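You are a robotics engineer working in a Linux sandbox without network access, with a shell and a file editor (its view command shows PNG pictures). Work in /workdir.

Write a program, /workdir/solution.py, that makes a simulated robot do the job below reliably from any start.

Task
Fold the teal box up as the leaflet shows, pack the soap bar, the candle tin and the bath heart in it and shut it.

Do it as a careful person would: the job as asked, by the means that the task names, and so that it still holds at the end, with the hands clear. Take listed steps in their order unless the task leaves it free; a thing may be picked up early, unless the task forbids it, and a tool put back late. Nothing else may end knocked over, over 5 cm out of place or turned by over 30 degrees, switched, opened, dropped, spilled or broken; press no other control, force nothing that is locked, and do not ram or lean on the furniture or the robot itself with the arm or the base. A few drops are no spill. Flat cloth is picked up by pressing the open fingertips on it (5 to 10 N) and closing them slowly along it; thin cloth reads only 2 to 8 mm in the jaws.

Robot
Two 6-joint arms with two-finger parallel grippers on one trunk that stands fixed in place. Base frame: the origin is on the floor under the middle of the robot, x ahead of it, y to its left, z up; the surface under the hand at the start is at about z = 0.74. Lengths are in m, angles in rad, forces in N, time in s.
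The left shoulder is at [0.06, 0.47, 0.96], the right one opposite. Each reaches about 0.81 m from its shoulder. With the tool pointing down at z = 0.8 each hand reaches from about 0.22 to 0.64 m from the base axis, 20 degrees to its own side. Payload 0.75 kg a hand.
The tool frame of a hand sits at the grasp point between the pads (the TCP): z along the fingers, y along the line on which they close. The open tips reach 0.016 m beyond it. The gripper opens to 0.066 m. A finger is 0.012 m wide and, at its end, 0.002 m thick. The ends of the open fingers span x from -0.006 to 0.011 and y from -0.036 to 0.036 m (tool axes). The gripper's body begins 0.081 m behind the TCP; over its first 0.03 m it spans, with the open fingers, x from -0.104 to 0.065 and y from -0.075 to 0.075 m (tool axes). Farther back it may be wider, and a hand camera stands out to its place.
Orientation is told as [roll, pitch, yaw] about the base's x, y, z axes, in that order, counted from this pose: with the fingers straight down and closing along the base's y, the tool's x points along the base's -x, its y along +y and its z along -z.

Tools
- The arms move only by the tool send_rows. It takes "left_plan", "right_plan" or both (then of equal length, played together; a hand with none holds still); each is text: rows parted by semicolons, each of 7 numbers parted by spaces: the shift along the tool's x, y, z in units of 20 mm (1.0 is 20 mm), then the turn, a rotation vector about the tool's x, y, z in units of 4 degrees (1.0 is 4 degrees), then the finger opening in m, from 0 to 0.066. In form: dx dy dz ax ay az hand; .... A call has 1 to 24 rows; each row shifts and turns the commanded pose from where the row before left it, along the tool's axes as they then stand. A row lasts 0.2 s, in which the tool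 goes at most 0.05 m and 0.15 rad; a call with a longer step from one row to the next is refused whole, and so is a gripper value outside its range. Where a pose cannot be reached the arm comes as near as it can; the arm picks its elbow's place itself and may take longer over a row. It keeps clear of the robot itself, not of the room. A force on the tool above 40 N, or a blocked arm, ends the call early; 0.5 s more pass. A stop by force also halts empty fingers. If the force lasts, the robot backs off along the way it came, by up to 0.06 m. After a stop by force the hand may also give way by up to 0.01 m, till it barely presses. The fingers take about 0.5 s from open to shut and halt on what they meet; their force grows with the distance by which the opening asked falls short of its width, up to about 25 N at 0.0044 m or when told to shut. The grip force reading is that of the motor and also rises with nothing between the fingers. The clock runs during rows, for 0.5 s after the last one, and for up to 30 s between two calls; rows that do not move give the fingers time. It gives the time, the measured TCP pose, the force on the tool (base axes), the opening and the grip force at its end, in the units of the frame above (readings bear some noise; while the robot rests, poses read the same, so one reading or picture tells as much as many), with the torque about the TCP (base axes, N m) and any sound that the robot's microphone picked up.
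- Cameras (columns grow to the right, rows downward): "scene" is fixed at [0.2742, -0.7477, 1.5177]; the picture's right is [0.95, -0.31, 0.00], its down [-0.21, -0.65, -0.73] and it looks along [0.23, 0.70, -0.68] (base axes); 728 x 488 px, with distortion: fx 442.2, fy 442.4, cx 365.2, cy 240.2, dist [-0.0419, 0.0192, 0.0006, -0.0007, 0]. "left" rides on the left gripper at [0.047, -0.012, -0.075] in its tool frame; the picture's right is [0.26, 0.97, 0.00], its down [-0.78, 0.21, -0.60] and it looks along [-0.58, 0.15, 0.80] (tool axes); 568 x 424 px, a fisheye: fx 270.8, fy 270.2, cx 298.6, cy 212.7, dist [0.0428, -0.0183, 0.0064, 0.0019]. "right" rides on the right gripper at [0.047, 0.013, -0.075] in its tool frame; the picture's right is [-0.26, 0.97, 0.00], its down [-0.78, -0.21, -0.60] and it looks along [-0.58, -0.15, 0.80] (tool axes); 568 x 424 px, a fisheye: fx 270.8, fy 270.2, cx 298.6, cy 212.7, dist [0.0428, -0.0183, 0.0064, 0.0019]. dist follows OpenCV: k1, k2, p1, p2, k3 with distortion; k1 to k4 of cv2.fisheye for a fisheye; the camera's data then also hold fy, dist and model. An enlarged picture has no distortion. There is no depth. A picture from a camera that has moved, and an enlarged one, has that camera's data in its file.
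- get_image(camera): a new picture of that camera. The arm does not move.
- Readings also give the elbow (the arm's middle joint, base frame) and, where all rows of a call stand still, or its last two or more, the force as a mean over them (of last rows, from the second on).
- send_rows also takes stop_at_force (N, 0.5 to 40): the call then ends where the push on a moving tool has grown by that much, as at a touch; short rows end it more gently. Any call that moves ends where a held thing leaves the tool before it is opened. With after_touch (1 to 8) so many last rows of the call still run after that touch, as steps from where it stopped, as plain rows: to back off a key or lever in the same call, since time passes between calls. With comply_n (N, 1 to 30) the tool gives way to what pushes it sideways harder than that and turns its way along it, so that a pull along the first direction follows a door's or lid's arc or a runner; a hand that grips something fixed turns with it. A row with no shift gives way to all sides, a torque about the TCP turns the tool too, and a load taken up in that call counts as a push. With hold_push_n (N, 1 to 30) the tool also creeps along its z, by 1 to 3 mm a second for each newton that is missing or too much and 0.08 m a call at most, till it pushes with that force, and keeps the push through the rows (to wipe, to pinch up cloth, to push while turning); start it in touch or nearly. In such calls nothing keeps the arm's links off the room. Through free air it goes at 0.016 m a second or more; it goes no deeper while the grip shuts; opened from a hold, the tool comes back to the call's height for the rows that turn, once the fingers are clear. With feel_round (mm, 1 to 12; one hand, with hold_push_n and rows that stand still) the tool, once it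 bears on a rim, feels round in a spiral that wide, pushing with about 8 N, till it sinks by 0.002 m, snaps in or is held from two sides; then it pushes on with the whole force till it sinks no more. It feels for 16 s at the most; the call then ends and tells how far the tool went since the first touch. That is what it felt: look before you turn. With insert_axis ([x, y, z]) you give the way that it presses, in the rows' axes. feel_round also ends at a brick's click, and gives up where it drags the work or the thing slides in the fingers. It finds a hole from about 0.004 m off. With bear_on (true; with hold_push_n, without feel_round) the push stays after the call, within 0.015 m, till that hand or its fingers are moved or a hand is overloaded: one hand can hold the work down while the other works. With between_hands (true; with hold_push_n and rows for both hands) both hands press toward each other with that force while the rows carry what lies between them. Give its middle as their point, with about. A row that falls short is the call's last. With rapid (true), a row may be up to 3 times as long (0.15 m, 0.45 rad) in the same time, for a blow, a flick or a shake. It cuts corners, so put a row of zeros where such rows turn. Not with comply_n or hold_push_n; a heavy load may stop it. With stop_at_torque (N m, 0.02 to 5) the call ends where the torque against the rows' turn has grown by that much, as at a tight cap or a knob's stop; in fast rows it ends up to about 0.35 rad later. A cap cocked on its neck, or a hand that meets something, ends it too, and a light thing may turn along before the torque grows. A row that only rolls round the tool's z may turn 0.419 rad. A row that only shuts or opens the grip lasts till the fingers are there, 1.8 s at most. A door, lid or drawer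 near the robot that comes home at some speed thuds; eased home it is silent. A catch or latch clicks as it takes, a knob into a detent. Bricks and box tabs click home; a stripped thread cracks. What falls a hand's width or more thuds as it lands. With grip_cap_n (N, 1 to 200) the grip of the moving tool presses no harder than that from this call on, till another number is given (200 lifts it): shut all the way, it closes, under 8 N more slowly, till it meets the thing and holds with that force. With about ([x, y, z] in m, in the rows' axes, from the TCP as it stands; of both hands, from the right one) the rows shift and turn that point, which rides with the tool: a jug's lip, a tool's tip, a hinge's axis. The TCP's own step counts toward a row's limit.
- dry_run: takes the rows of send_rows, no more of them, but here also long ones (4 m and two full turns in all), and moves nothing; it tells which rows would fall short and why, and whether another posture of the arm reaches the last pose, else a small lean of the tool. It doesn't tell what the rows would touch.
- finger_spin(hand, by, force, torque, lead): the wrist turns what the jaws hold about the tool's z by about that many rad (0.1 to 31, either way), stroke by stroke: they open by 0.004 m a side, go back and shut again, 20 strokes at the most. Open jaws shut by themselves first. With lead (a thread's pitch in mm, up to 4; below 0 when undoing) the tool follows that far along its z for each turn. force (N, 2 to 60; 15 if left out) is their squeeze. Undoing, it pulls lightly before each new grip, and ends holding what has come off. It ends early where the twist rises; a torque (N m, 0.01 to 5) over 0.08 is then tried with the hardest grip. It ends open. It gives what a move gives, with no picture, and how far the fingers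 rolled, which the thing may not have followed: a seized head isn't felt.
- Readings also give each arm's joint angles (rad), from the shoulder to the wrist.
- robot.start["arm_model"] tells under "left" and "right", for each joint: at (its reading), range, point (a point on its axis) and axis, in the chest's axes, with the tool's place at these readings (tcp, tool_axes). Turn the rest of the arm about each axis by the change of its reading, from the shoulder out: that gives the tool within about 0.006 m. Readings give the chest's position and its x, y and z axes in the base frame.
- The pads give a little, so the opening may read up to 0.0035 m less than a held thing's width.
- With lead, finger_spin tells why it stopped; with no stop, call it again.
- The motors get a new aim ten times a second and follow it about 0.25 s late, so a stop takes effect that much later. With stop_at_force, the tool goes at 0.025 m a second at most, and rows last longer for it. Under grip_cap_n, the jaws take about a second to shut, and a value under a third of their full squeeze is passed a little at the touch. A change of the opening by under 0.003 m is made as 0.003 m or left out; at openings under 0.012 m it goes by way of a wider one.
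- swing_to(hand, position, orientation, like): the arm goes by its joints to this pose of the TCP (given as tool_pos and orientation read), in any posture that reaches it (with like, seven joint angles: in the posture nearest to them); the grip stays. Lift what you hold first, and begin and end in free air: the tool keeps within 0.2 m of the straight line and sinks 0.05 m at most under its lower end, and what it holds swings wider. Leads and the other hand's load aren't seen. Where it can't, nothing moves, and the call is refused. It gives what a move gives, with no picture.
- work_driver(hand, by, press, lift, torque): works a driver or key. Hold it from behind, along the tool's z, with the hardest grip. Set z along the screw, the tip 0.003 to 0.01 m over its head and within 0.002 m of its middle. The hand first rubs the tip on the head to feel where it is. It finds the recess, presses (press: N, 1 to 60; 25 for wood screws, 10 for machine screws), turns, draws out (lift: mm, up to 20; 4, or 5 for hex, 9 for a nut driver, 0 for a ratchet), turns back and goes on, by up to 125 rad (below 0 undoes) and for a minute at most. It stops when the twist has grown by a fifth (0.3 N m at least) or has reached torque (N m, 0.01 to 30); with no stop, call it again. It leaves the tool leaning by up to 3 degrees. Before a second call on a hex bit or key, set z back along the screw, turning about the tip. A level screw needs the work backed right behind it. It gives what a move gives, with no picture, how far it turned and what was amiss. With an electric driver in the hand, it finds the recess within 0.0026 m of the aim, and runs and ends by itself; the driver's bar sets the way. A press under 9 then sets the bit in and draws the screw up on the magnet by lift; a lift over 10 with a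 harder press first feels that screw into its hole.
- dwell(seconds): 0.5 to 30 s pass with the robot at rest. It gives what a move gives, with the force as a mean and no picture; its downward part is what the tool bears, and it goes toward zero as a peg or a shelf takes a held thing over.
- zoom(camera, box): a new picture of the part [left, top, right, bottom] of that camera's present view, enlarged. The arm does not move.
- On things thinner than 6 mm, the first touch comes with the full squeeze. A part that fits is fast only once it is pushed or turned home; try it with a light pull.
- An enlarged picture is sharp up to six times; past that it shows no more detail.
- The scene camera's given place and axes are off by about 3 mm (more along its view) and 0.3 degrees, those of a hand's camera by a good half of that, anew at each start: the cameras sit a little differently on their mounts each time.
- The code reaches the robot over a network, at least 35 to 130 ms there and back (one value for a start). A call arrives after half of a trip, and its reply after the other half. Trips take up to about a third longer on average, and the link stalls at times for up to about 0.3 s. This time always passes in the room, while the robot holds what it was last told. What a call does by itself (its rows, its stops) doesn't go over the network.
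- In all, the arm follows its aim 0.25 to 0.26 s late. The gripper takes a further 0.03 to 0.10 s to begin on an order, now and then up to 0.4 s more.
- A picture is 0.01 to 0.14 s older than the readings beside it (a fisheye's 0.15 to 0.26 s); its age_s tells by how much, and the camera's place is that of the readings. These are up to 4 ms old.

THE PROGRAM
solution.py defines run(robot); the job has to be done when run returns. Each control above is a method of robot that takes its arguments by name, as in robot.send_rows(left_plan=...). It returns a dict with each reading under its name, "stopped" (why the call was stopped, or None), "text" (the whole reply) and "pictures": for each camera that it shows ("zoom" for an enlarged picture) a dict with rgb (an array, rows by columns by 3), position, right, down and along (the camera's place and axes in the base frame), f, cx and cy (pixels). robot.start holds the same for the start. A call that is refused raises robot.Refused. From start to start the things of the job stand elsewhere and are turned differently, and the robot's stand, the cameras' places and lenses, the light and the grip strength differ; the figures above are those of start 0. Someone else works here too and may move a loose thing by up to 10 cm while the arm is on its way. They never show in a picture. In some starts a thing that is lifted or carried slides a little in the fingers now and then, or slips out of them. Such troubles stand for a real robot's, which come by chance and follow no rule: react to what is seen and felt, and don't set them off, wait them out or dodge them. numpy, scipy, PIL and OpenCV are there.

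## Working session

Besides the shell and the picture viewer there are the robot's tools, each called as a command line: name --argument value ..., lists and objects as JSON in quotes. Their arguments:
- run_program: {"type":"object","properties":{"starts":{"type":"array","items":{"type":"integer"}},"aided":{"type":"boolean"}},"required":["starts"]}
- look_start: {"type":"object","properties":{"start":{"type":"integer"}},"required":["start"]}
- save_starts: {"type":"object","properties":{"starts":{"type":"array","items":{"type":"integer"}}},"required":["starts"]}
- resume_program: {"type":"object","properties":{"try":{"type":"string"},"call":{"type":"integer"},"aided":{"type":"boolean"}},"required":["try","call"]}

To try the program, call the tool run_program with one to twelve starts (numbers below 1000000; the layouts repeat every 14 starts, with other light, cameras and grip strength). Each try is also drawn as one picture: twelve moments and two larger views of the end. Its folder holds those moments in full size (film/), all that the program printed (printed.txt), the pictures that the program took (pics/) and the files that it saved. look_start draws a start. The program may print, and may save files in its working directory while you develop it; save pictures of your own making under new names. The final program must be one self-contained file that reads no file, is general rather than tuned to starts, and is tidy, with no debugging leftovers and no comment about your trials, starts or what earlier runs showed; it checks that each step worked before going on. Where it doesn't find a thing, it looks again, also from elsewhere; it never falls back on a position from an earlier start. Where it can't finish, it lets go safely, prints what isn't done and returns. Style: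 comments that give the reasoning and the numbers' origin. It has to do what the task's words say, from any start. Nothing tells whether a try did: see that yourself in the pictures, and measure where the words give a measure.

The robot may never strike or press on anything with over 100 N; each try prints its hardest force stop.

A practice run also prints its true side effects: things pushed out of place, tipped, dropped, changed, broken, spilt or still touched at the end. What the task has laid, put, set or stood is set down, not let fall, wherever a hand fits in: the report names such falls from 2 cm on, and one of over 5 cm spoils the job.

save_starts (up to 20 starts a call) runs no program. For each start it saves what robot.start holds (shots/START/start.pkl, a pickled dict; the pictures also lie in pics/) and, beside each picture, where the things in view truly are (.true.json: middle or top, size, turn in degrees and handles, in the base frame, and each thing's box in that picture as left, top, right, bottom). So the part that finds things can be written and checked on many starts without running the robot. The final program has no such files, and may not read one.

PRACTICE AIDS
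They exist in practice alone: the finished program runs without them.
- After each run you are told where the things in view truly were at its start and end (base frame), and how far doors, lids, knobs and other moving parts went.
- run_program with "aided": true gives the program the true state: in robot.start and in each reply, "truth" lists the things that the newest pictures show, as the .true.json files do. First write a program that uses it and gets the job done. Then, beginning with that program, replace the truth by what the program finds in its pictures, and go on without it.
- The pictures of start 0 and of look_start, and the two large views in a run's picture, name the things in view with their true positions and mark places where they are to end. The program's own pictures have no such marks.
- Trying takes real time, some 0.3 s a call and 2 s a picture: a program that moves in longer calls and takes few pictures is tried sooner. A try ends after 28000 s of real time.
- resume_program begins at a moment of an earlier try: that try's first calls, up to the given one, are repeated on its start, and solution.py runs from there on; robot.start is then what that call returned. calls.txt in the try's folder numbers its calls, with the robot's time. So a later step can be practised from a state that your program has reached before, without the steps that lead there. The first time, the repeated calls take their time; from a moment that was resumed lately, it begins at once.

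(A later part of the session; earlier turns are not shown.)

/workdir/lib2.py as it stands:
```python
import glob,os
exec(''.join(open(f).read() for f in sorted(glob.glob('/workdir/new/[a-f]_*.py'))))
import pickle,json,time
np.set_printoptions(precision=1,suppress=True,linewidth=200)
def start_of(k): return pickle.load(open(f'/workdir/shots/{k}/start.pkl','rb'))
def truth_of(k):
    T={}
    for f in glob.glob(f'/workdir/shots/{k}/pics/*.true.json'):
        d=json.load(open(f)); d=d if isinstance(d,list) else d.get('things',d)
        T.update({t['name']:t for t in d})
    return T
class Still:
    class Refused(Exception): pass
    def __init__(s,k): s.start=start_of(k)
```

run_program --starts '[112,113,114,115,116,117,118,131,132,137]'

```text
start 112: the program ran to its end; ended at 1005 s after 487 calls; force stops 0; side effects: none; picture: runs/069_start112/film.png
truly, at the start (base frame, m): teal box middle [0.484, 0.045, 0.741], turned 160.0 degrees; soap bar middle [0.57, 0.464, 0.752], turned -30.0 degrees; teal box inside top [0.484, 0.044, 0.743], turned 160.0 degrees; candle tin middle [0.568, -0.456, 0.753], turned -98.0 degrees; bath heart middle [0.492, 0.314, 0.751], turned 144.0 degrees; teal box right front ear middle [0.419, 0.194, 0.741], turned to -0.0 degrees (shut 90.0, open 0.0); teal box right lid wing middle [0.309, -0.139, 0.741], turned to 0.0 degrees (shut 90.0, open 0.0); teal box inner wall middle [0.544, 0.209, 0.741], turned to 0.0 degrees (shut 90.0, open 0.0); teal box right back ear middle [0.339, -0.026, 0.741], turned to 0.0 degrees (shut 90.0, open 0.0); teal box wall top middle [0.534, 0.183, 0.741], turned to -0.0 degrees (shut 90.0, open 0.0); teal box lid middle [0.406, -0.17, 0.741], turned to 0.0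 degrees (shut 90.0, open 0.0); teal box front wall middle [0.524, 0.156, 0.741], turned to -0.0 degrees (shut 90.0, open 0.0); teal box back wall middle [0.444, -0.065, 0.741], turned to -0.0 degrees (shut 90.0, open 0.0); teal box lid flap middle [0.37, -0.271, 0.741], turned to 0.0 degrees (shut 90.0, open 0.0); teal box right side middle [0.379, 0.083, 0.741], turned to 0.0 degrees (shut 90.0, open 0.0); teal box left lid wing middle [0.501, -0.208, 0.741], turned to 0.0 degrees (shut 90.0, open 0.0)
truly, at the end (base frame, m): teal box wall top middle [0.374, 0.121, 0.792], turned to 93.8 degrees (shut 90.0, open 0.0); teal box front wall middle [0.374, 0.124, 0.767], turned to 89.5 degrees (shut 90.0, open 0.0); teal box lid flap middle [0.373, 0.113, 0.77], turned to 86.7 degrees (shut 90.0, open 0.0); teal box inner wall middle [0.374, 0.117, 0.767], turned to 85.4 degrees (shut 90.0, open 0.0); teal box lid middle [0.368, 0.025, 0.792], turned to 93.0 degrees (shut 90.0, open 0.0); teal box right lid wing middle [0.287, 0.033, 0.772], turned to 92.7 degrees (shut 90.0, open 0.0); teal box right side middle [0.282, 0.037, 0.767], turned to 90.3 degrees (shut 90.0, open 0.0); teal box left side middle [0.454, 0.027, 0.767], turned to 91.4 degrees (shut 90.0, open 0.0); teal box back wall middle [0.363, -0.06, 0.767], turned to 87.6 degrees (shut 90.0, open 0.0)
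truly, parts that move: teal box right front ear turns from 90 (shut) to 0 (open) degrees: -0 at the start, -73 to 172 on the way, 89.6 at the end; teal box right lid wing turns from 90 (shut) to 0 (open) degrees: 0 at the start, 0 to 172 on the way, 92.7 at the end; teal box inner wall turns from 90 (shut) to 0 (open) degrees: 0 at the start, 0 to 109.6 on the way, 85.4 at the end; teal box right back ear turns from 90 (shut) to 0 (open) degrees: 0 at the start, -72.9 to 172 on the way, 90.5 at the end; teal box wall top turns from 90 (shut) to 0 (open) degrees: -0 at the start, -0.2 to 98.2 on the way, 93.8 at the end; teal box lid turns from 90 (shut) to 0 (open) degrees: 0 at the start, -0.1 to 93 on the way, 93 at the end; teal box front wall turns from 90 (shut) to 0 (open) degrees: -0 at the start, -0.2 to 90.6 on the way, 89.5 at the end; teal box back wall turns from 90 (shut) to 0 (open) degrees: -0 at the start, -1.5 to 90.5 on the way, 87.6 at the end
Backing off: stopped in row 4 (left hand): the held thing left the tool; the commanded pose is now the measured one.
The box is folded, packed and shut.

start 113: the program ran to its end; ended at 1039 s after 474 calls; force stops 0; side effects: none; picture: runs/069_start113/film.png
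truly, at the start (base frame, m): teal box middle [0.387, 0.161, 0.741], turned -168.0 degrees; soap bar middle [0.552, 0.415, 0.752], turned 126.0 degrees; teal box inside top [0.387, 0.16, 0.743], turned -168.0 degrees; candle tin middle [0.442, -0.313, 0.753], turned 90.0 degrees; bath heart middle [0.461, 0.416, 0.751], turned -27.0 degrees; teal box right back ear middle [0.302, 0.024, 0.741], turned to 0.0 degrees (shut 90.0, open 0.0); teal box right lid wing middle [0.337, -0.088, 0.741], turned to 0.0 degrees (shut 90.0, open 0.0); teal box back wall middle [0.412, 0.047, 0.741], turned to -0.0 degrees (shut 90.0, open 0.0); teal box right side middle [0.277, 0.138, 0.741], turned to 0.0 degrees (shut 90.0, open 0.0); teal box inner wall middle [0.35, 0.332, 0.741], turned to 0.0 degrees (shut 90.0, open 0.0); teal box lid middle [0.436, -0.063, 0.741], turned to 0.0 degrees (shut 90.0, open 0.0); teal box wall top middle [0.356, 0.304, 0.741], turned to -0.0 degrees (shut 90.0, open 0.0); teal box front wall middle [0.362, 0.276, 0.741], turned to -0.0 degrees (shut 90.0, open 0.0); teal box left front ear middle [0.471, 0.3, 0.741], turned to -0.0 degrees (shut 90.0, open 0.0); teal box right front ear middle [0.253, 0.252, 0.741], turned to -0.0 degrees (shut 90.0, open 0.0); teal box lid flap middle [0.459, -0.167, 0.741], turned to 0.0 degrees (shut 90.0, open 0.0)
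truly, at the end (base frame, m): teal box wall top middle [0.386, 0.132, 0.792], turned to 93.8 degrees (shut 90.0, open 0.0); teal box front wall middle [0.386, 0.136, 0.767], turned to 89.5 degrees (shut 90.0, open 0.0); teal box lid flap middle [0.385, 0.124, 0.769], turned to 86.7 degrees (shut 90.0, open 0.0); teal box inner wall middle [0.385, 0.129, 0.767], turned to 85.4 degrees (shut 90.0, open 0.0); teal box lid middle [0.373, 0.038, 0.791], turned to 93.0 degrees (shut 90.0, open 0.0); teal box right side middle [0.288, 0.057, 0.767], turned to 89.7 degrees (shut 90.0, open 0.0); teal box left side middle [0.459, 0.033, 0.767], turned to 89.9 degrees (shut 90.0, open 0.0); teal box back wall middle [0.361, -0.047, 0.767], turned to 87.7 degrees (shut 90.0, open 0.0)
truly, parts that move: teal box right back ear turns from 90 (shut) to 0 (open) degrees: 0 at the start, -46.9 to 172 on the way, 90.5 at the end; teal box right lid wing turns from 90 (shut) to 0 (open) degrees: 0 at the start, 0 to 172 on the way, 92.7 at the end; teal box back wall turns from 90 (shut) to 0 (open) degrees: -0 at the start, -0.9 to 90.5 on the way, 87.7 at the end; teal box right side turns from 90 (shut) to 0 (open) degrees: 0 at the start, 0 to 151.5 on the way, 89.7 at the end; teal box inner wall turns from 90 (shut) to 0 (open) degrees: 0 at the start, 0 to 109.9 on the way, 85.4 at the end; teal box lid turns from 90 (shut) to 0 (open) degrees: 0 at the start, -1.4 to 93 on the way, 93 at the end; teal box wall top turns from 90 (shut) to 0 (open) degrees: -0 at the start, -0 to 96.6 on the way, 93.8 at the end; teal box front wall turns from 90 (shut) to 0 (open) degrees: -0 at the start, -0.1 to 91.2 on the way, 89.5 at the end
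The box is folded, packed and shut.

start 114: the program ran to its end; ended at 1016 s after 489 calls; force stops 0; side effects: none; picture: runs/069_start114/film.png
truly, at the start (base frame, m): teal box middle [0.418, -0.001, 0.741], turned 170.0 degrees; soap bar middle [0.474, 0.287, 0.752], turned -82.0 degrees; teal box inside top [0.417, -0.003, 0.743], turned 170.0 degrees; candle tin middle [0.499, -0.473, 0.753], turned -91.0 degrees; bath heart middle [0.566, 0.275, 0.751], turned -69.0 degrees; teal box right front ear middle [0.328, 0.134, 0.741], turned to -0.0 degrees (shut 90.0, open 0.0); teal box inner wall middle [0.448, 0.171, 0.741], turned to 0.0 degrees (shut 90.0, open 0.0); teal box wall top middle [0.443, 0.143, 0.741], turned to -0.0 degrees (shut 90.0, open 0.0); teal box front wall middle [0.438, 0.114, 0.741], turned to -0.0 degrees (shut 90.0, open 0.0); teal box right side middle [0.307, 0.019, 0.741], turned to 0.0 degrees (shut 90.0, open 0.0); teal box left front ear middle [0.549, 0.094, 0.741], turned to -0.0 degrees (shut 90.0, open 0.0); teal box right back ear middle [0.287, -0.096, 0.741], turned to 0.0 degrees (shut 90.0, open 0.0); teal box left side middle [0.528, -0.021, 0.741], turned to 0.0 degrees (shut 90.0, open 0.0); teal box right lid wing middle [0.276, -0.212, 0.741], turned to 0.0 degrees (shut 90.0, open 0.0); teal box back wall middle [0.397, -0.117, 0.741], turned to -0.0 degrees (shut 90.0, open 0.0); teal box lid middle [0.377, -0.227, 0.741], turned to 0.0 degrees (shut 90.0, open 0.0)
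truly, at the end (base frame, m): teal box wall top middle [0.38, 0.122, 0.792], turned to 94.0 degrees (shut 90.0, open 0.0); teal box front wall middle [0.38, 0.126, 0.767], turned to 89.5 degrees (shut 90.0, open 0.0); teal box lid flap middle [0.38, 0.114, 0.769], turned to 86.7 degrees (shut 90.0, open 0.0); teal box inner wall middle [0.38, 0.119, 0.767], turned to 85.2 degrees (shut 90.0, open 0.0); teal box lid middle [0.377, 0.027, 0.791], turned to 93.1 degrees (shut 90.0, open 0.0); teal box right lid wing middle [0.295, 0.033, 0.771], turned to 90.9 degrees (shut 90.0, open 0.0); teal box right side middle [0.29, 0.037, 0.767], turned to 89.8 degrees (shut 90.0, open 0.0); teal box left side middle [0.463, 0.031, 0.767], turned to 91.4 degrees (shut 90.0, open 0.0); teal box back wall middle [0.373, -0.059, 0.767], turned to 87.6 degrees (shut 90.0, open 0.0)
truly, parts that move: teal box right front ear turns from 90 (shut) to 0 (open) degrees: -0 at the start, -55.6 to 172 on the way, 89.6 at the end; teal box inner wall turns from 90 (shut) to 0 (open) degrees: 0 at the start, 0 to 109.3 on the way, 85.2 at the end; teal box wall top turns from 90 (shut) to 0 (open) degrees: -0 at the start, -0.4 to 97.3 on the way, 94 at the end; teal box front wall turns from 90 (shut) to 0 (open) degrees: -0 at the start, -0.1 to 90.6 on the way, 89.5 at the end; teal box right side turns from 90 (shut) to 0 (open) degrees: 0 at the start, 0 to 154 on the way, 89.8 at the end; teal box left front ear turns from 90 (shut) to 0 (open) degrees: -0 at the start, -73.2 to 168.6 on the way, 89.6 at the end; teal box right back ear turns from 90 (shut) to 0 (open) degrees: 0 at the start, -55.5 to 172 on the way, 90.1 at the end; teal box left side turns from 90 (shut) to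 0 (open) degrees: 0 at the start, 0 to 159.4 on the way, 91.4 at the end
The box is folded, packed and shut.

start 115: the program ran to its end; ended at 1037 s after 484 calls; force stops 1, the hardest at 45 N; side effects: none; picture: runs/069_start115/film.png
truly, at the start (base frame, m): teal box middle [0.386, -0.167, 0.741], turned 14.0 degrees; soap bar middle [0.598, 0.287, 0.752], turned -10.0 degrees; teal box inside top [0.385, -0.166, 0.743], turned 14.0 degrees; candle tin middle [0.446, -0.468, 0.753], turned 71.0 degrees; bath heart middle [0.282, 0.26, 0.751], turned 35.0 degrees; teal box front wall middle [0.415, -0.281, 0.741], turned to -0.0 degrees (shut 90.0, open 0.0); teal box wall top middle [0.422, -0.309, 0.741], turned to -0.0 degrees (shut 90.0, open 0.0); teal box inner wall middle [0.429, -0.336, 0.741], turned to 0.0 degrees (shut 90.0, open 0.0); teal box left front ear middle [0.306, -0.309, 0.741], turned to -0.0 degrees (shut 90.0, open 0.0); teal box lid middle [0.329, 0.055, 0.741], turned to 0.0 degrees (shut 90.0, open 0.0); teal box left lid wing middle [0.229, 0.033, 0.741], turned to 0.0 degrees (shut 90.0, open 0.0); teal box left side middle [0.277, -0.195, 0.741], turned to 0.0 degrees (shut 90.0, open 0.0); teal box lid flap middle [0.302, 0.159, 0.741], turned to 0.0 degrees (shut 90.0, open 0.0); teal box right front ear middle [0.523, -0.253, 0.741], turned to -0.0 degrees (shut 90.0, open 0.0); teal box right side middle [0.494, -0.139, 0.741], turned to 0.0 degrees (shut 90.0, open 0.0); teal box back wall middle [0.357, -0.054, 0.741], turned to -0.0 degrees (shut 90.0, open 0.0)
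truly, at the end (base frame, m): teal box wall top middle [0.377, -0.137, 0.792], turned to 90.9 degrees (shut 90.0, open 0.0); teal box front wall middle [0.377, -0.14, 0.767], turned to 89.4 degrees (shut 90.0, open 0.0); teal box inner wall middle [0.376, -0.133, 0.767], turned to 88.3 degrees (shut 90.0, open 0.0); teal box lid flap middle [0.376, -0.129, 0.767], turned to 87.5 degrees (shut 90.0, open 0.0); teal box lid middle [0.374, -0.042, 0.79], turned to 92.5 degrees (shut 90.0, open 0.0); teal box left side middle [0.288, -0.05, 0.767], turned to 89.4 degrees (shut 90.0, open 0.0); teal box right side middle [0.461, -0.046, 0.767], turned to 89.4 degrees (shut 90.0, open 0.0); teal box back wall middle [0.372, 0.044, 0.767], turned to 88.8 degrees (shut 90.0, open 0.0); leaflet middle [0.724, -0.01, 0.873], turned -90.0 degrees
truly, parts that move: teal box front wall turns from 90 (shut) to 0 (open) degrees: -0 at the start, -0.1 to 91 on the way, 89.4 at the end; teal box wall top turns from 90 (shut) to 0 (open) degrees: -0 at the start, -0.3 to 92 on the way, 90.9 at the end; teal box inner wall turns from 90 (shut) to 0 (open) degrees: 0 at the start, 0 to 109.5 on the way, 88.3 at the end; teal box left front ear turns from 90 (shut) to 0 (open) degrees: -0 at the start, -71.6 to 172 on the way, 89.6 at the end; teal box lid turns from 90 (shut) to 0 (open) degrees: 0 at the start, -1.5 to 92.5 on the way, 92.5 at the end; teal box left lid wing turns from 90 (shut) to 0 (open) degrees: 0 at the start, 0 to 172 on the way, 93.2 at the end; teal box left side turns from 90 (shut) to 0 (open) degrees: 0 at the start, 0 to 158.8 on the way, 89.4 at the end; teal box lid flap turns from 90 (shut) to 0 (open) degrees: 0 at the start, 0 to 126.1 on the way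, 87.5 at the end
Backing off: stopped in row 1 (left hand): the force on the tool passed its limit at 45 N (the readings are from after the stop); the commanded pose is now the measured one.
The box is folded, packed and shut.

start 116: the program ran to its end; ended at 959 s after 447 calls; force stops 0; side effects: none; picture: runs/069_start116/film.png
truly, at the start (base frame, m): teal box middle [0.368, -0.004, 0.741], turned 178.0 degrees; soap bar middle [0.3, 0.245, 0.752], turned 112.0 degrees; teal box inside top [0.368, -0.006, 0.743], turned 178.0 degrees; candle tin middle [0.528, -0.404, 0.753], turned 135.0 degrees; bath heart middle [0.546, 0.358, 0.751], turned 119.0 degrees; teal box back wall middle [0.364, -0.121, 0.741], turned to -0.0 degrees (shut 90.0, open 0.0); teal box right back ear middle [0.252, -0.117, 0.741], turned to 0.0 degrees (shut 90.0, open 0.0); teal box lid middle [0.361, -0.233, 0.741], turned to 0.0 degrees (shut 90.0, open 0.0); teal box right side middle [0.256, 0.0, 0.741], turned to 0.0 degrees (shut 90.0, open 0.0); teal box right lid wing middle [0.259, -0.233, 0.741], turned to 0.0 degrees (shut 90.0, open 0.0); teal box left back ear middle [0.476, -0.124, 0.741], turned to 0.0 degrees (shut 90.0, open 0.0); teal box left lid wing middle [0.462, -0.24, 0.741], turned to 0.0 degrees (shut 90.0, open 0.0); teal box left side middle [0.48, -0.008, 0.741], turned to 0.0 degrees (shut 90.0, open 0.0); teal box right front ear middle [0.26, 0.117, 0.741], turned to -0.0 degrees (shut 90.0, open 0.0); teal box lid flap middle [0.357, -0.34, 0.741], turned to 0.0 degrees (shut 90.0, open 0.0); teal box front wall middle [0.372, 0.113, 0.741], turned to -0.0 degrees (shut 90.0, open 0.0)
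truly, at the end (base frame, m): teal box wall top middle [0.375, 0.136, 0.792], turned to 94.0 degrees (shut 90.0, open 0.0); teal box lid flap middle [0.374, 0.127, 0.776], turned to 88.5 degrees (shut 90.0, open 0.0); teal box front wall middle [0.375, 0.139, 0.767], turned to 89.5 degrees (shut 90.0, open 0.0); teal box lid middle [0.371, 0.04, 0.795], turned to 90.9 degrees (shut 90.0, open 0.0); teal box right lid wing middle [0.29, 0.047, 0.775], turned to 92.6 degrees (shut 90.0, open 0.0); teal box right side middle [0.285, 0.05, 0.767], turned to 90.9 degrees (shut 90.0, open 0.0); teal box left side middle [0.458, 0.044, 0.767], turned to 90.4 degrees (shut 90.0, open 0.0); teal box back wall middle [0.368, -0.046, 0.767], turned to 87.4 degrees (shut 90.0, open 0.0); leaflet middle [0.695, -0.024, 0.873], turned -83.0 degrees
truly, parts that move: teal box back wall turns from 90 (shut) to 0 (open) degrees: -0 at the start, -1.4 to 90.5 on the way, 87.4 at the end; teal box right back ear turns from 90 (shut) to 0 (open) degrees: 0 at the start, -72.5 to 172 on the way, 89.9 at the end; teal box lid turns from 90 (shut) to 0 (open) degrees: 0 at the start, -0.1 to 90.9 on the way, 90.9 at the end; teal box right side turns from 90 (shut) to 0 (open) degrees: 0 at the start, 0 to 159.1 on the way, 90.9 at the end; teal box right lid wing turns from 90 (shut) to 0 (open) degrees: 0 at the start, 0 to 172 on the way, 92.6 at the end; teal box left back ear turns from 90 (shut) to 0 (open) degrees: 0 at the start, -76.1 to 172 on the way, 89.5 at the end; teal box left lid wing turns from 90 (shut) to 0 (open) degrees: 0 at the start, 0 to 172 on the way, 93.6 at the end; teal box left side turns from 90 (shut) to 0 (open) degrees: 0 at the start, 0 to 160.2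 on the way, 90.4 at the end
The box is folded, packed and shut.

start 117: the program ran to its end; ended at 1191 s after 552 calls; force stops 0; side effects: none; picture: runs/069_start117/film.png
truly, at the start (base frame, m): teal box middle [0.282, 0.0, 0.741], turned 153.0 degrees; soap bar middle [0.232, 0.289, 0.752], turned -63.0 degrees; teal box inside top [0.281, -0.002, 0.743], turned 153.0 degrees; candle tin middle [0.378, -0.512, 0.753], turned 132.0 degrees; bath heart middle [0.402, 0.317, 0.751], turned 137.0 degrees; teal box left back ear middle [0.327, -0.156, 0.741], turned to 0.0 degrees (shut 90.0, open 0.0); teal box left side middle [0.381, -0.052, 0.741], turned to 0.0 degrees (shut 90.0, open 0.0); teal box back wall middle [0.227, -0.104, 0.741], turned to -0.0 degrees (shut 90.0, open 0.0); teal box wall top middle [0.349, 0.129, 0.741], turned to -0.0 degrees (shut 90.0, open 0.0); teal box inner wall middle [0.362, 0.155, 0.741], turned to -0.0 degrees (shut 90.0, open 0.0); teal box front wall middle [0.336, 0.104, 0.741], turned to -0.0 degrees (shut 90.0, open 0.0); teal box left lid wing middle [0.265, -0.254, 0.741], turned to 0.0 degrees (shut 90.0, open 0.0); teal box right front ear middle [0.236, 0.156, 0.741], turned to -0.0 degrees (shut 90.0, open 0.0); teal box lid middle [0.176, -0.204, 0.741], turned to 0.0 degrees (shut 90.0, open 0.0); teal box left front ear middle [0.435, 0.052, 0.741], turned to -0.0 degrees (shut 90.0, open 0.0); teal box right side middle [0.182, 0.051, 0.741], turned to 0.0 degrees (shut 90.0, open 0.0)
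truly, at the end (base frame, m): teal box wall top middle [0.356, 0.092, 0.792], turned to 93.8 degrees (shut 90.0, open 0.0); teal box front wall middle [0.356, 0.095, 0.767], turned to 89.5 degrees (shut 90.0, open 0.0); teal box lid flap middle [0.358, 0.084, 0.772], turned to 87.3 degrees (shut 90.0, open 0.0); teal box inner wall middle [0.357, 0.088, 0.767], turned to 85.3 degrees (shut 90.0, open 0.0); teal box lid middle [0.372, -0.003, 0.793], turned to 92.3 degrees (shut 90.0, open 0.0); teal box left side middle [0.456, 0.019, 0.767], turned to 90.9 degrees (shut 90.0, open 0.0); teal box right lid wing middle [0.291, -0.013, 0.773], turned to 91.4 degrees (shut 90.0, open 0.0); teal box right side middle [0.286, -0.01, 0.767], turned to 91.5 degrees (shut 90.0, open 0.0); leaflet middle [0.62, 0.036, 0.873], turned -80.0 degrees; teal box back wall middle [0.386, -0.087, 0.767], turned to 87.5 degrees (shut 90.0, open 0.0)
truly, parts that move: teal box left back ear turns from 90 (shut) to 0 (open) degrees: 0 at the start, -70 to 164.5 on the way, 89.5 at the end; teal box left side turns from 90 (shut) to 0 (open) degrees: 0 at the start, 0 to 158.4 on the way, 90.9 at the end; teal box back wall turns from 90 (shut) to 0 (open) degrees: -0 at the start, -1.7 to 90.5 on the way, 87.5 at the end; teal box wall top turns from 90 (shut) to 0 (open) degrees: -0 at the start, -0.4 to 98.2 on the way, 93.8 at the end; teal box inner wall turns from 90 (shut) to 0 (open) degrees: -0 at the start, -0 to 109.3 on the way, 85.3 at the end; teal box front wall turns from 90 (shut) to 0 (open) degrees: -0 at the start, -0.1 to 90.7 on the way, 89.5 at the end; teal box left lid wing turns from 90 (shut) to 0 (open) degrees: 0 at the start, 0 to 170 on the way, 91.6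 at the end; teal box right front ear turns from 90 (shut) to 0 (open) degrees: -0 at the start, -70.9 to 172 on the way, 89.6 at the end
The box is folded, packed and shut.

start 118: the program ran to its end; ended at 1007 s after 475 calls; force stops 0; side effects: none; picture: runs/069_start118/film.png
truly, at the start (base frame, m): teal box middle [0.327, 0.051, 0.741], turned 176.0 degrees; soap bar middle [0.234, 0.406, 0.752], turned -56.0 degrees; teal box inside top [0.327, 0.049, 0.743], turned 176.0 degrees; candle tin middle [0.409, -0.341, 0.753], turned 153.0 degrees; bath heart middle [0.516, 0.257, 0.751], turned -151.0 degrees; teal box back wall middle [0.318, -0.066, 0.741], turned to -0.0 degrees (shut 90.0, open 0.0); teal box left back ear middle [0.43, -0.074, 0.741], turned to 0.0 degrees (shut 90.0, open 0.0); teal box inner wall middle [0.339, 0.225, 0.741], turned to 0.0 degrees (shut 90.0, open 0.0); teal box lid middle [0.311, -0.178, 0.741], turned to 0.0 degrees (shut 90.0, open 0.0); teal box wall top middle [0.337, 0.196, 0.741], turned to -0.0 degrees (shut 90.0, open 0.0); teal box front wall middle [0.335, 0.168, 0.741], turned to -0.0 degrees (shut 90.0, open 0.0); teal box left lid wing middle [0.412, -0.189, 0.741], turned to 0.0 degrees (shut 90.0, open 0.0); teal box left front ear middle [0.447, 0.16, 0.741], turned to -0.0 degrees (shut 90.0, open 0.0); teal box right back ear middle [0.207, -0.058, 0.741], turned to 0.0 degrees (shut 90.0, open 0.0); teal box left side middle [0.439, 0.043, 0.741], turned to 0.0 degrees (shut 90.0, open 0.0); teal box right lid wing middle [0.209, -0.174, 0.741], turned to 0.0 degrees (shut 90.0, open 0.0)
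truly, at the end (base frame, m): teal box wall top middle [0.374, 0.12, 0.792], turned to 94.0 degrees (shut 90.0, open 0.0); teal box front wall middle [0.374, 0.123, 0.767], turned to 89.5 degrees (shut 90.0, open 0.0); teal box lid flap middle [0.374, 0.112, 0.772], turned to 87.4 degrees (shut 90.0, open 0.0); teal box lid middle [0.376, 0.024, 0.793], turned to 92.2 degrees (shut 90.0, open 0.0); teal box right side middle [0.289, 0.03, 0.767], turned to 90.2 degrees (shut 90.0, open 0.0); teal box left side middle [0.462, 0.033, 0.767], turned to 90.2 degrees (shut 90.0, open 0.0); teal box back wall middle [0.377, -0.061, 0.767], turned to 87.6 degrees (shut 90.0, open 0.0)
truly, parts that move: teal box back wall turns from 90 (shut) to 0 (open) degrees: -0 at the start, -2.3 to 90.5 on the way, 87.6 at the end; teal box left back ear turns from 90 (shut) to 0 (open) degrees: 0 at the start, -73.8 to 171.9 on the way, 90.1 at the end; teal box inner wall turns from 90 (shut) to 0 (open) degrees: 0 at the start, 0 to 109.5 on the way, 85.1 at the end; teal box lid turns from 90 (shut) to 0 (open) degrees: 0 at the start, -1.4 to 92.2 on the way, 92.2 at the end; teal box wall top turns from 90 (shut) to 0 (open) degrees: -0 at the start, -0.3 to 97.4 on the way, 94 at the end; teal box front wall turns from 90 (shut) to 0 (open) degrees: -0 at the start, -0.1 to 90.7 on the way, 89.5 at the end; teal box left lid wing turns from 90 (shut) to 0 (open) degrees: 0 at the start, 0 to 172 on the way, 93.2 at the end; teal box left front ear turns from 90 (shut) to 0 (open) degrees: -0 at the start, -73.9 to 168.2 on the way, 89.6 at the end
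The box is folded, packed and shut.

start 131: the program ran to its end; ended at 1157 s after 540 calls; force stops 0; side effects: none; picture: runs/069_start131/film.png
truly, at the start (base frame, m): teal box middle [0.282, 0.0, 0.741], turned 153.0 degrees; soap bar middle [0.232, 0.289, 0.752], turned -63.0 degrees; teal box inside top [0.281, -0.002, 0.743], turned 153.0 degrees; candle tin middle [0.378, -0.512, 0.753], turned 132.0 degrees; bath heart middle [0.402, 0.317, 0.751], turned 137.0 degrees; teal box left back ear middle [0.327, -0.156, 0.741], turned to 0.0 degrees (shut 90.0, open 0.0); teal box back wall middle [0.227, -0.104, 0.741], turned to -0.0 degrees (shut 90.0, open 0.0); teal box inner wall middle [0.362, 0.155, 0.741], turned to -0.0 degrees (shut 90.0, open 0.0); teal box left side middle [0.381, -0.052, 0.741], turned to 0.0 degrees (shut 90.0, open 0.0); teal box left lid wing middle [0.265, -0.254, 0.741], turned to 0.0 degrees (shut 90.0, open 0.0); teal box wall top middle [0.349, 0.129, 0.741], turned to -0.0 degrees (shut 90.0, open 0.0); teal box front wall middle [0.336, 0.104, 0.741], turned to -0.0 degrees (shut 90.0, open 0.0); teal box lid middle [0.176, -0.204, 0.741], turned to 0.0 degrees (shut 90.0, open 0.0); teal box right front ear middle [0.236, 0.156, 0.741], turned to -0.0 degrees (shut 90.0, open 0.0); teal box left front ear middle [0.435, 0.052, 0.741], turned to -0.0 degrees (shut 90.0, open 0.0); teal box right side middle [0.182, 0.051, 0.741], turned to 0.0 degrees (shut 90.0, open 0.0)
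truly, at the end (base frame, m): teal box wall top middle [0.373, 0.121, 0.792], turned to 94.4 degrees (shut 90.0, open 0.0); teal box front wall middle [0.373, 0.125, 0.767], turned to 89.5 degrees (shut 90.0, open 0.0); teal box lid flap middle [0.373, 0.113, 0.769], turned to 86.6 degrees (shut 90.0, open 0.0); teal box inner wall middle [0.373, 0.118, 0.767], turned to 84.8 degrees (shut 90.0, open 0.0); teal box lid middle [0.375, 0.026, 0.791], turned to 93.1 degrees (shut 90.0, open 0.0); teal box right lid wing middle [0.293, 0.028, 0.771], turned to 91.9 degrees (shut 90.0, open 0.0); teal box right side middle [0.288, 0.032, 0.767], turned to 90.4 degrees (shut 90.0, open 0.0); teal box left lid wing middle [0.457, 0.03, 0.771], turned to 88.2 degrees (shut 90.0, open 0.0); teal box left side middle [0.46, 0.034, 0.767], turned to 91.1 degrees (shut 90.0, open 0.0); leaflet middle [0.62, 0.036, 0.873], turned -80.0 degrees; teal box back wall middle [0.376, -0.06, 0.767], turned to 87.6 degrees (shut 90.0, open 0.0)
truly, parts that move: teal box left back ear turns from 90 (shut) to 0 (open) degrees: 0 at the start, -70.3 to 165.2 on the way, 89.5 at the end; teal box back wall turns from 90 (shut) to 0 (open) degrees: -0 at the start, -0.4 to 90.5 on the way, 87.6 at the end; teal box inner wall turns from 90 (shut) to 0 (open) degrees: -0 at the start, -0 to 109.4 on the way, 84.8 at the end; teal box left side turns from 90 (shut) to 0 (open) degrees: 0 at the start, 0 to 158.5 on the way, 91.1 at the end; teal box left lid wing turns from 90 (shut) to 0 (open) degrees: 0 at the start, 0 to 164.5 on the way, 88.2 at the end; teal box wall top turns from 90 (shut) to 0 (open) degrees: -0 at the start, -0 to 98.1 on the way, 94.4 at the end; teal box front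 wall turns from 90 (shut) to 0 (open) degrees: -0 at the start, -0.1 to 90.8 on the way, 89.5 at the end; teal box lid turns from 90 (shut) to 0 (open) degrees: 0 at the start, -0.9 to 93.1 on the way, 93.1 at the end
Backing off: a pose is out of reach.
The box is folded, packed and shut.

start 132: the program ran to its end; ended at 1063 s after 511 calls; force stops 0; side effects: none; picture: runs/069_start132/film.png
truly, at the start (base frame, m): teal box middle [0.327, 0.05, 0.741], turned 176.0 degrees; soap bar middle [0.234, 0.406, 0.752], turned -56.0 degrees; teal box inside top [0.327, 0.049, 0.743], turned 176.0 degrees; candle tin middle [0.408, -0.341, 0.753], turned 153.0 degrees; bath heart middle [0.516, 0.257, 0.751], turned -151.0 degrees; teal box inner wall middle [0.339, 0.225, 0.741], turned to 0.0 degrees (shut 90.0, open 0.0); teal box wall top middle [0.337, 0.196, 0.741], turned to -0.0 degrees (shut 90.0, open 0.0); teal box front wall middle [0.335, 0.167, 0.741], turned to -0.0 degrees (shut 90.0, open 0.0); teal box left front ear middle [0.447, 0.16, 0.741], turned to -0.0 degrees (shut 90.0, open 0.0); teal box back wall middle [0.318, -0.067, 0.741], turned to -0.0 degrees (shut 90.0, open 0.0); teal box right back ear middle [0.207, -0.058, 0.741], turned to 0.0 degrees (shut 90.0, open 0.0); teal box right side middle [0.215, 0.058, 0.741], turned to 0.0 degrees (shut 90.0, open 0.0); teal box right front ear middle [0.223, 0.176, 0.741], turned to -0.0 degrees (shut 90.0, open 0.0); teal box lid middle [0.311, -0.178, 0.741], turned to 0.0 degrees (shut 90.0, open 0.0); teal box left back ear middle [0.43, -0.074, 0.741], turned to 0.0 degrees (shut 90.0, open 0.0); teal box right lid wing middle [0.209, -0.174, 0.741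], turned to 0.0 degrees (shut 90.0, open 0.0)
truly, at the end (base frame, m): teal box wall top middle [0.391, 0.13, 0.792], turned to 94.2 degrees (shut 90.0, open 0.0); teal box front wall middle [0.391, 0.134, 0.767], turned to 89.5 degrees (shut 90.0, open 0.0); teal box lid flap middle [0.39, 0.122, 0.77], turned to 86.7 degrees (shut 90.0, open 0.0); teal box inner wall middle [0.391, 0.126, 0.767], turned to 85.0 degrees (shut 90.0, open 0.0); teal box lid middle [0.381, 0.035, 0.792], turned to 93.0 degrees (shut 90.0, open 0.0); teal box right side middle [0.295, 0.052, 0.767], turned to 89.8 degrees (shut 90.0, open 0.0); teal box left side middle [0.467, 0.033, 0.767], turned to 90.1 degrees (shut 90.0, open 0.0); teal box back wall middle [0.371, -0.05, 0.767], turned to 87.6 degrees (shut 90.0, open 0.0)
truly, parts that move: teal box inner wall turns from 90 (shut) to 0 (open) degrees: 0 at the start, -0.1 to 109.7 on the way, 85 at the end; teal box wall top turns from 90 (shut) to 0 (open) degrees: -0 at the start, -0.4 to 97.5 on the way, 94.2 at the end; teal box front wall turns from 90 (shut) to 0 (open) degrees: -0 at the start, -0.1 to 90.7 on the way, 89.5 at the end; teal box left front ear turns from 90 (shut) to 0 (open) degrees: -0 at the start, -74.3 to 172 on the way, 89.6 at the end; teal box back wall turns from 90 (shut) to 0 (open) degrees: -0 at the start, -1.1 to 90.5 on the way, 87.6 at the end; teal box right back ear turns from 90 (shut) to 0 (open) degrees: 0 at the start, -67.9 to 172 on the way, 90.1 at the end; teal box right side turns from 90 (shut) to 0 (open) degrees: 0 at the start, 0 to 157.7 on the way, 89.8 at the end; teal box right front ear turns from 90 (shut) to 0 (open) degrees: -0 at the start, -68 to 172 on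 the way, 89.6 at the end
The box is folded, packed and shut.

start 137: the program ran to its end; ended at 1657 s after 698 calls; force stops 2, the hardest at 46 N; side effects: none; picture: runs/069_start137/film.png
truly, at the start (base frame, m): teal box middle [0.44, -0.056, 0.741], turned -7.0 degrees; soap bar middle [0.328, 0.366, 0.752], turned -107.0 degrees; teal box inside top [0.441, -0.054, 0.743], turned -7.0 degrees; candle tin middle [0.587, -0.309, 0.753], turned 100.0 degrees; bath heart middle [0.482, 0.382, 0.751], turned 118.0 degrees; teal box left lid wing middle [0.369, 0.188, 0.741], turned to 0.0 degrees (shut 90.0, open 0.0); teal box lid middle [0.469, 0.171, 0.741], turned to 0.0 degrees (shut 90.0, open 0.0); teal box left back ear middle [0.344, 0.074, 0.741], turned to 0.0 degrees (shut 90.0, open 0.0); teal box lid flap middle [0.483, 0.278, 0.741], turned to 0.0 degrees (shut 90.0, open 0.0); teal box back wall middle [0.455, 0.06, 0.741], turned to -0.0 degrees (shut 90.0, open 0.0); teal box left side middle [0.329, -0.042, 0.741], turned to 0.0 degrees (shut 90.0, open 0.0); teal box left front ear middle [0.314, -0.159, 0.741], turned to -0.0 degrees (shut 90.0, open 0.0); teal box front wall middle [0.426, -0.172, 0.741], turned to -0.0 degrees (shut 90.0, open 0.0); teal box right lid wing middle [0.571, 0.162, 0.741], turned to 0.0 degrees (shut 90.0, open 0.0); teal box wall top middle [0.422, -0.201, 0.741], turned to -0.0 degrees (shut 90.0, open 0.0); teal box inner wall middle [0.418, -0.229, 0.741], turned to 0.0 degrees (shut 90.0, open 0.0)
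truly, at the end (base frame, m): teal box middle [0.401, -0.082, 0.742], turned 2.0 degrees; soap bar middle [0.331, 0.567, 0.752], turned -107.0 degrees; teal box inside top [0.401, -0.081, 0.743], turned 2.0 degrees; candle tin middle [0.587, -0.309, 0.753], turned 100.0 degrees; bath heart middle [0.448, 0.603, 0.751], turned 117.0 degrees; teal box inner wall middle [0.404, -0.181, 0.792], turned to 65.6 degrees (shut 90.0, open 0.0); teal box wall top middle [0.405, -0.206, 0.784], turned to 53.4 degrees (shut 90.0, open 0.0); teal box left front ear middle [0.347, -0.174, 0.767], turned to 87.6 degrees (shut 90.0, open 0.0); teal box front wall middle [0.405, -0.19, 0.761], turned to 49.8 degrees (shut 90.0, open 0.0); teal box lid flap middle [0.39, 0.254, 0.745], turned to 10.6 degrees (shut 90.0, open 0.0); teal box left side middle [0.315, -0.085, 0.767], turned to 90.5 degrees (shut 90.0, open 0.0); teal box left lid wing middle [0.312, 0.148, 0.761], turned to 92.7 degrees (shut 90.0, open 0.0); teal box right lid wing middle [0.474, 0.153, 0.761], turned to 93.3 degrees (shut 90.0, open 0.0); teal box lid middle [0.394, 0.147, 0.741], turned to 0.0 degrees (shut 90.0, open 0.0); teal box right side middle [0.487, -0.08, 0.767], turned to 90.6 degrees (shut 90.0, open 0.0); teal box left back ear middle [0.341, 0.004, 0.767], turned to 90.7 degrees (shut 90.0, open 0.0)
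truly, parts that move: teal box left lid wing turns from 90 (shut) to 0 (open) degrees: 0 at the start, 0 to 172 on the way, 92.7 at the end; teal box lid turns from 90 (shut) to 0 (open) degrees: 0 at the start, -0.3 to 0.1 on the way, 0 at the end; teal box left back ear turns from 90 (shut) to 0 (open) degrees: 0 at the start, -68.9 to 172 on the way, 90.7 at the end; teal box lid flap turns from 90 (shut) to 0 (open) degrees: 0 at the start, -0.1 to 44.8 on the way, 10.6 at the end; teal box back wall turns from 90 (shut) to 0 (open) degrees: -0 at the start, -1.1 to 0.3 on the way, -0 at the end; teal box left side turns from 90 (shut) to 0 (open) degrees: 0 at the start, 0 to 158 on the way, 90.5 at the end; teal box left front ear turns from 90 (shut) to 0 (open) degrees: -0 at the start, -69 to 172 on the way, 87.6 at the end; teal box front wall turns from 90 (shut) to 0 (open) degrees: -0 at the start, -0.1 to 90.7 on the way, 49.8 at the end
Backing off: the box is not where it was.
Backing off: the box is not where it was.
Backing off: stopped in row 2 (left hand): the force on the tool passed its limit at 46 N (the readings are from after the stop); the commanded pose is now the measured one.
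Backing off: the box is not where it was.
Backing off: the box is not where it was.
Backing off: the box is not where it was.
Backing off: the box is not where it was.
Backing off: stopped in row 4 (right hand): the force on the tool passed its limit at 40 N (the readings are from after the stop); the commanded pose is now the measured one.
Giving up: the box cannot be made out any more.
Not done: fold the flap, raise the back wall, pack the soap bar, pack the candle tin, pack the bath heart, shut the lid
```

```bash
cd /workdir; ./S 069_start137 270 480 | cut -c1-230; sed -n 240,335p new/e_hands.py
```

```text
--- 069_start137
#289 roll front wall front ¦ plan roll_front:1692 r other_arm=0.04 ¦ (359,-15,4.9) front 92 top 77 inner 92
#322 roll front wall front ¦ plan roll_front:1692 r other_arm=0.04 ¦ (352,-12,7.6) front 91 top 77 inner 95
#358 wingL shift_tray [385. -15.   0.] ¦ (384,-18,0.1) w0.017
#368 wingL ¦ (385,-19,-0.2) w0.018 wL 5
#380 wingL ¦ (387,-21,-0.5) w0.016 wL 15
#394 wingL ¦ (383,-29,-1.2) w0.015 wL 95
#407 wingR ¦ (382,-30,-0.7) w0.016 wR 1
#419 wingR ¦ (381,-30,0.6) w0.018 wR 15
#431 wingR ¦ (385,-36,3.7) w0.018 wR 94
#444 flap ¦ (387,-43,3.1) w0.020 flap 6
#457 flap ¦ (391,-51,2.8) w0.024 flap 8
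#470 flap ¦ (393,-60,2.5) w0.020 flap 8
            c, s = cos_sin(np.interp(angle, [60, 90, 120, 150], [52, 35, 15, 0]))
            inward = -out * c + UP * s
            gap = 0.036 if angle <= 60 else ((crease - point) @ out + HALF) / c
            pose = tip_at(point, closing(inward, lean * np.clip((angle - 75) / 75, 0, 1), flip), gap, -inward)
            push = np.interp(angle, [20, 60, 90, 120, 150, 180], [0, 6, 13, 13, 8, 6])
            path.append(pose.opened(gap - np.interp(angle, [100, 150], [0, 0.003]))
                        .pushing(point, -UP * push - out * 5 * (angle > 0)))
        return path

    @staticmethod
    def across(ridge, R, force=0):
        """Leaning fingers laid over the top of a wall."""
        return tip_at(ridge + unit(R[:, 2] * [1, 1, 0]) * 0.011, R).pushing(ridge, -UP * force)

    def roll_front(self):
        """Raise the front wall, roll its inner half over the ears and press the tabs into their slots."""
        hand, helper = self.front_hand, self.lid_hand
        out, along = self.box.crease('front')[1], 45 * self.near
        done, chain = self.box.folded(dict.fromkeys(FRONT, 90)), FRONT + ('front earL', 'front earR')
        plough = [(119, 1, 0), (101, 1, 2), (97, 12, 3), (89, 24, 4), (45, 27, 6), (20, 36, 8), (1.5, 42, 9)]

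        def whole(choice):
            return self.ploughing(choice, plough[::2]) + self.rolling(choice, [0, 60, 120, 180])

        options = [Option(self.cost(hand, Option(abs(lean) / 100, whole((along, lean, flip)), None), done, chain),
                          self.rolling((along, lean, flip), [180]), (along, lean, flip))
                   for lean in range(-30, 31, 5) for flip in (1, -1)]
        ridges = [self.box.at('floor', -u * self.near, -88, 55) for u in (45, 65)]
        pressers = [Option(dislike, [self.across(ridge, R)], (ridge, R))
                    for ridge in ridges for dislike, R in flat_ways(out, [0])]
        choice, presser = self.best_pair(hand, options, pressers, done, chain, chain + ('sideL', 'sideR'))
        spots = [('floor', along, v) for v in (40, 55, 20)]
        hold = self.holding(*self.best(helper, self.holds(helper, spots), done, avoid=whole(choice)))
        parts = [self.rolling(choice, angles) for angles in ((0, 20, 40, 60), (75, 90), (105, 120), (135, 150))]
        flat = self.box['front'] < 25
        if self.box['top'] + self.box['inner'] > 70:
            # A roll that has not locked hangs half open over the ears: raise it from behind, and go on from there.
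            parts[:2] = [self.ploughing(choice, [(75, 25, 0), (25, 30, 4), (1.5, 38, 6)], 52)]
        first = self.ploughing(choice, plough)[0] if flat else parts[0][0]
        self.approach({hand: first.above(0.06), helper: hold.above(0.07)})
        self.expected, self.lifted['top'] = {'front': 90, 'top': 85, 'inner': 95}, 0
        self.rig.move({hand: first, helper: hold.above(0.003)})
        self.rig.move({hand: first, helper: hold})
        if flat:
            self.rig.move({hand: self.ploughing(choice, plough)}, speed=0.08, rest=3)
            back = self.ploughing(choice, [(25, 40, 0), (60, 50, 0), (100, 75, 0), (140, 75, 0)])
            self.rig.move({hand: back + [parts[0][0].moved(out * 0.01 + UP * 0.03), parts[0][0]]}, learn=False, rest=2)
        self.rig.clicks = 0
        for part in parts:
            self.rig.move({hand: part}, speed=0.05, rest=2, cap=FULL)
        self.seat_tabs(self.rolling(choice, [180])[0].slack(), *presser)

    def seat_tabs(self, pose, ridge, R):
        """Pinch the two walls together, low down, so that the tabs slide over the floor and click into their slots."""
        hand, helper = self.front_hand, self.lid_hand
        crease, out, _ = self.box.crease('front')

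        def pinch(gap, pull, inward=0.):
            pinching = pose.moved(-out * inward).opened(gap).pushing(pose.p, -UP * pull)
            self.rig.move({hand: pinching}, rest=5, learn=False)

        pinch(0.028, 4, inward=0.009)
        for _ in range(3):
            pinch(0, 0)
            if self.arms[hand].width < 0.01:     # three boards are 9 mm thick
                break
            pinch(self.arms[hand].width + 0.004, -4)
        self.let_up(helper)
        if not self.rig.clicks:
            # The squeeze carries the tabs just past their slots: press on the wall's top, and work them to and fro.
            self.box = self.box.folded(self.expected)
            ridge = ridge + out * ((self.arms[hand].tip() - crease) @ out + 0.0033)
            over = self.across(ridge, R)
            self.travel({helper: over.moved(UP * 0.025 - out * 0.05)})
            self.rig.move({helper: [over.moved(UP * 0.012 - out * 0.02), over.above(0.008)]})
            for force, gap in itertools.product((14, 24), (0.0125, 0, 0.0125)):
                if not self.rig.clicks:
                    self.rig.move({helper: self.across(ridge, R, force)}, rest=2)
                    pinch(gap, 0)
            self.let_up(helper)
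        # Wide open, as a wall that springs back would wedge itself between the fingers.
        self.rig.move({hand: pose.moved(out * 0.012 + UP * 0.004).opened(OPEN)}, rest=3, cap=FULL, learn=False)
        self.let_up(hand)

    # ------------------------------------------------------------ back wall and lid

    def lift_lid(self):
        """Pinch the flap and swing the lid up once, so that it stays high enough for a finger to get under it."""
        hand, helper = self.lid_hand, self.front_hand

        def swing(choice, totals, gap):
            # The back wall's crease takes two thirds of the swing.
            boxes = [self.box.folded(back=0.65 * total, lid=0.35 * total) for total in totals]
            axes = [closing(box.axes('flap')[:, 2], *choice, -box.axes('flap')[:, 1]) for box in boxes]
            return [tip_at(box.at('flap', 0, 337), R, gap) for box, R in zip(boxes, axes)]
```

```bash
cd /workdir && ./M 069_start137 296 360 170 | grep -v cpu; grep -n -i click runs/069_start137/*.txt | cut -c1-200 | head; grep -n click new/*.py
```

```text
#296 roll_front:1711 | r [-54 -82 35] e[-9 -1 -10] F[0 -5 1] w 21.7 q5
#297 roll_front:1711 | r [-50 -79 21] e[-5 1 -5] F[-1 -7 4] w 22.8 q3
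#298 pinch:1721 | r [-47 -78 6] e[-2 1 -3] F[-1 -2 2] w 27.0 q2
#299 pinch:1721 | r [-46 -86 6] e[-1 2 -3] F[1 7 -5] w 8.4 q22
#300 let_up:1442 | l [-47 42 78] e[-1 1 -4] F[0 0 -2] w 0.0 q20
#302 travel:1256 | l [65 -48 81] e[0 0 -1] F[-1 2 1] w 0.0 q20
#303 seat_tabs:1736 | l [63 -97 62] e[-2 1 -3] F[-3 3 2] w 0.0 q21
#304 seat_tabs:1739 | l [64 -100 56] e[-1 -2 -1] F[-3 4 17] w 0.0 q20
#305 pinch:1721 | r [-44 -88 8] e[1 0 0] F[0 0 -2] w 12.5 q0
#306 seat_tabs:1739 | l [63 -100 56] e[-2 -2 -1] F[-2 4 16] w 0.0 q20
#307 pinch:1721 | r [-44 -88 8] e[1 0 0] F[2 4 1] w 8.4 q26
#308 seat_tabs:1739 | l [64 -100 56] e[-1 -2 -1] F[-3 2 16] w 0.0 q20
#309 pinch:1721 | r [-45 -88 8] e[0 0 -1] F[1 3 -3] w 12.2 q0
#310 seat_tabs:1739 | l [64 -100 56] e[-1 -3 -1] F[-4 5 28] w 0.0 q20
#311 pinch:1721 | r [-45 -88 8] e[0 0 0] F[0 0 -2] w 12.2 q0
#312 seat_tabs:1739 | l [64 -100 56] e[-1 -3 -1] F[-3 4 27] w 0.0 q20
#313 pinch:1721 | r [-45 -88 8] e[0 0 0] F[0 -1 0] w 8.4 q27
#314 seat_tabs:1739 | l [64 -100 56] e[-1 -3 -1] F[-3 3 25] w 0.0 q21
#315 pinch:1721 | r [-45 -87 9] e[0 1 0] F[0 -1 -2] w 12.2 q0
#316 let_up:1442 | l [62 -99 128] e[-2 1 -8] F[0 0 -2] w 0.0 q21
#317 seat_tabs:1743 | r [-44 -100 12] e[1 0 -1] F[2 2 -2] w 66.1 q0
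#318 let_up:1442 | r [-42 -100 91] e[2 1 -1] F[0 -1 -3] w 66.1 q0
#320 travel:1256 | l [7 301 243] e[-2 1 -1] F[1 -2 1] w 66.1 q0 | r [-13 -195 243] e[0 -1 -1] F[0 0 -1] w 66.1 q0
== look #322 689s (359,-15,4.9) w0.000 front 92 top 77 inner 92
== #322 roll the front wall fold_front
== plan roll_front:1692 r other_arm=0.04
#324 travel:1256 | r [-48 -144 113] e[-3 2 0] F[0 0 1] w 66.1 q0 | l [-45 54 72] e[0 -1 -1] F[-3 4 0] w 0.0 q20
 #325 wrongness 0.000 approach:1412
#326 roll_front:1703 | r [-44 -145 53] e[1 1 0] F[-2 -1 2] w 66.1 q0 | l [-46 54 6] e[-1 -1 0] F[-1 0 0] w 0.0 q21
#327 roll_front:1704 | r [-46 -145 52] e[-1 1 0] F[2 1 -2] w 66.1 q0 | l [-46 57 2] e[-1 2 -1] F[-1 2 26] w 0.0 q21
#328 roll_front:1711 | r [-46 -71 67] e[-1 2 1] F[-1 -6 -3] w 66.1 q0
#329 roll_front:1711 | r [-53 -83 36] e[-7 -2 -9] F[-2 -2 2] w 23.6 q1
 #330 stop: stopped in row 6 (right hand): the held thing left the tool; the commanded pose is now the measured one
#331 roll_front:1711 | r [-48 -80 20] e[-3 0 -5] F[-2 -7 5] w 22.8 q3
#332 pinch:1721 | r [-44 -77 7] e[1 2 -2] F[-2 -1 2] w 29.3 q0
#333 pinch:1721 | r [-43 -86 6] e[2 2 -3] F[4 6 1] w 8.4 q27
#334 let_up:1442 | l [-45 57 79] e[0 -1 -3] F[0 1 -2] w 0.0 q21
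 route seat_tabs:1735 lack -15.4 legs 3
#335 travel:1256 | l [-45 58 219] e[0 0 -5] F[0 1 -2] w 0.0 q20
#337 travel:1256 | l [64 -48 231] e[0 0 3] F[0 0 2] w 0.0 q20
#338 travel:1256 | l [67 -49 84] e[2 -1 2] F[1 -1 3] w 0.0 q21
#339 seat_tabs:1736 | l [64 -97 64] e[-1 0 -1] F[-3 4 1] w 0.0 q20
#340 seat_tabs:1739 | l [64 -99 56] e[-1 -1 -1] F[-2 3 17] w 0.0 q20
#341 pinch:1721 | r [-42 -87 9] e[2 1 0] F[-1 -1 -2] w 12.5 q0
#342 seat_tabs:1739 | l [64 -99 56] e[-1 -2 -1] F[-1 3 16] w 0.0 q20
#343 pinch:1721 | r [-42 -87 9] e[2 1 0] F[1 -1 0] w 8.4 q26
#344 seat_tabs:1739 | l [64 -99 56] e[-1 -2 -1] F[-2 1 16] w 0.0 q20
#345 pinch:1721 | r [-42 -87 9] e[3 1 0] F[0 0 -1] w 12.2 q0
#346 seat_tabs:1739 | l [64 -99 56] e[-1 -2 -1] F[-4 4 25] w 0.0 q21
#347 pinch:1721 | r [-42 -87 9] e[3 1 0] F[1 -1 -2] w 12.2 q0
#348 seat_tabs:1739 | l [64 -99 56] e[-1 -2 -1] F[-3 3 25] w 0.0 q20
#349 pinch:1721 | r [-42 -87 9] e[3 1 0] F[2 -1 0] w 8.4 q27
#350 seat_tabs:1739 | l [64 -99 56] e[-1 -2 -1] F[-3 3 26] w 0.0 q20
#351 pinch:1721 | r [-43 -87 9] e[2 2 0] F[1 2 -2] w 12.2 q0
#352 let_up:1442 | l [64 -99 129] e[0 0 -7] F[-1 0 -2] w 0.0 q20
#353 seat_tabs:1743 | r [-43 -99 12] e[2 1 0] F[2 3 -1] w 66.1 q0
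#354 let_up:1442 | r [-41 -98 92] e[2 1 -1] F[-1 -1 -2] w 66.1 q0
#356 travel:1256 | l [26 297 244] e[0 1 1] F[2 -1 0] w 66.1 q0 | r [-14 -199 243] e[2 -2 0] F[0 0 -1] w 66.1 q0
== look #358 764s (352,-12,7.6) w0.001 front 91 top 77 inner 95
== #358 fold the wingL shift_tray [385. -15. 0.]
#359 travel:1256 | r [1 -88 104] e[1 1 0] F[-2 -3 1] w 41.0 q0
 #360 wrongness 0.000 approach:1412
new/b_motion.py:131:        self.clicks = 0
new/b_motion.py:138:        self.clicks += sum(line.count('click') for line in reply['text'].split('\n') if line.startswith('heard'))
new/e_hands.py:287:        self.rig.clicks = 0
new/e_hands.py:293:        """Pinch the two walls together, low down, so that the tabs slide over the floor and click into their slots."""
new/e_hands.py:308:        if not self.rig.clicks:
new/e_hands.py:316:                if not self.rig.clicks:
new/f_job.py:76:    def front_locked(self, clicked):
new/f_job.py:78:        if clicked and self.box['front'] > 80 and self.box['top'] + self.box['inner'] > 125:
new/f_job.py:122:        steps.append(Step('roll the front wall', Place(), lambda: self.front_locked(self.rig.clicks), self.fold_front,
```

```bash
cd /workdir && python3 view2.py 3 568 run=069_start137 321 324 357 360 367 368 plain
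```

```text
(no output)
```

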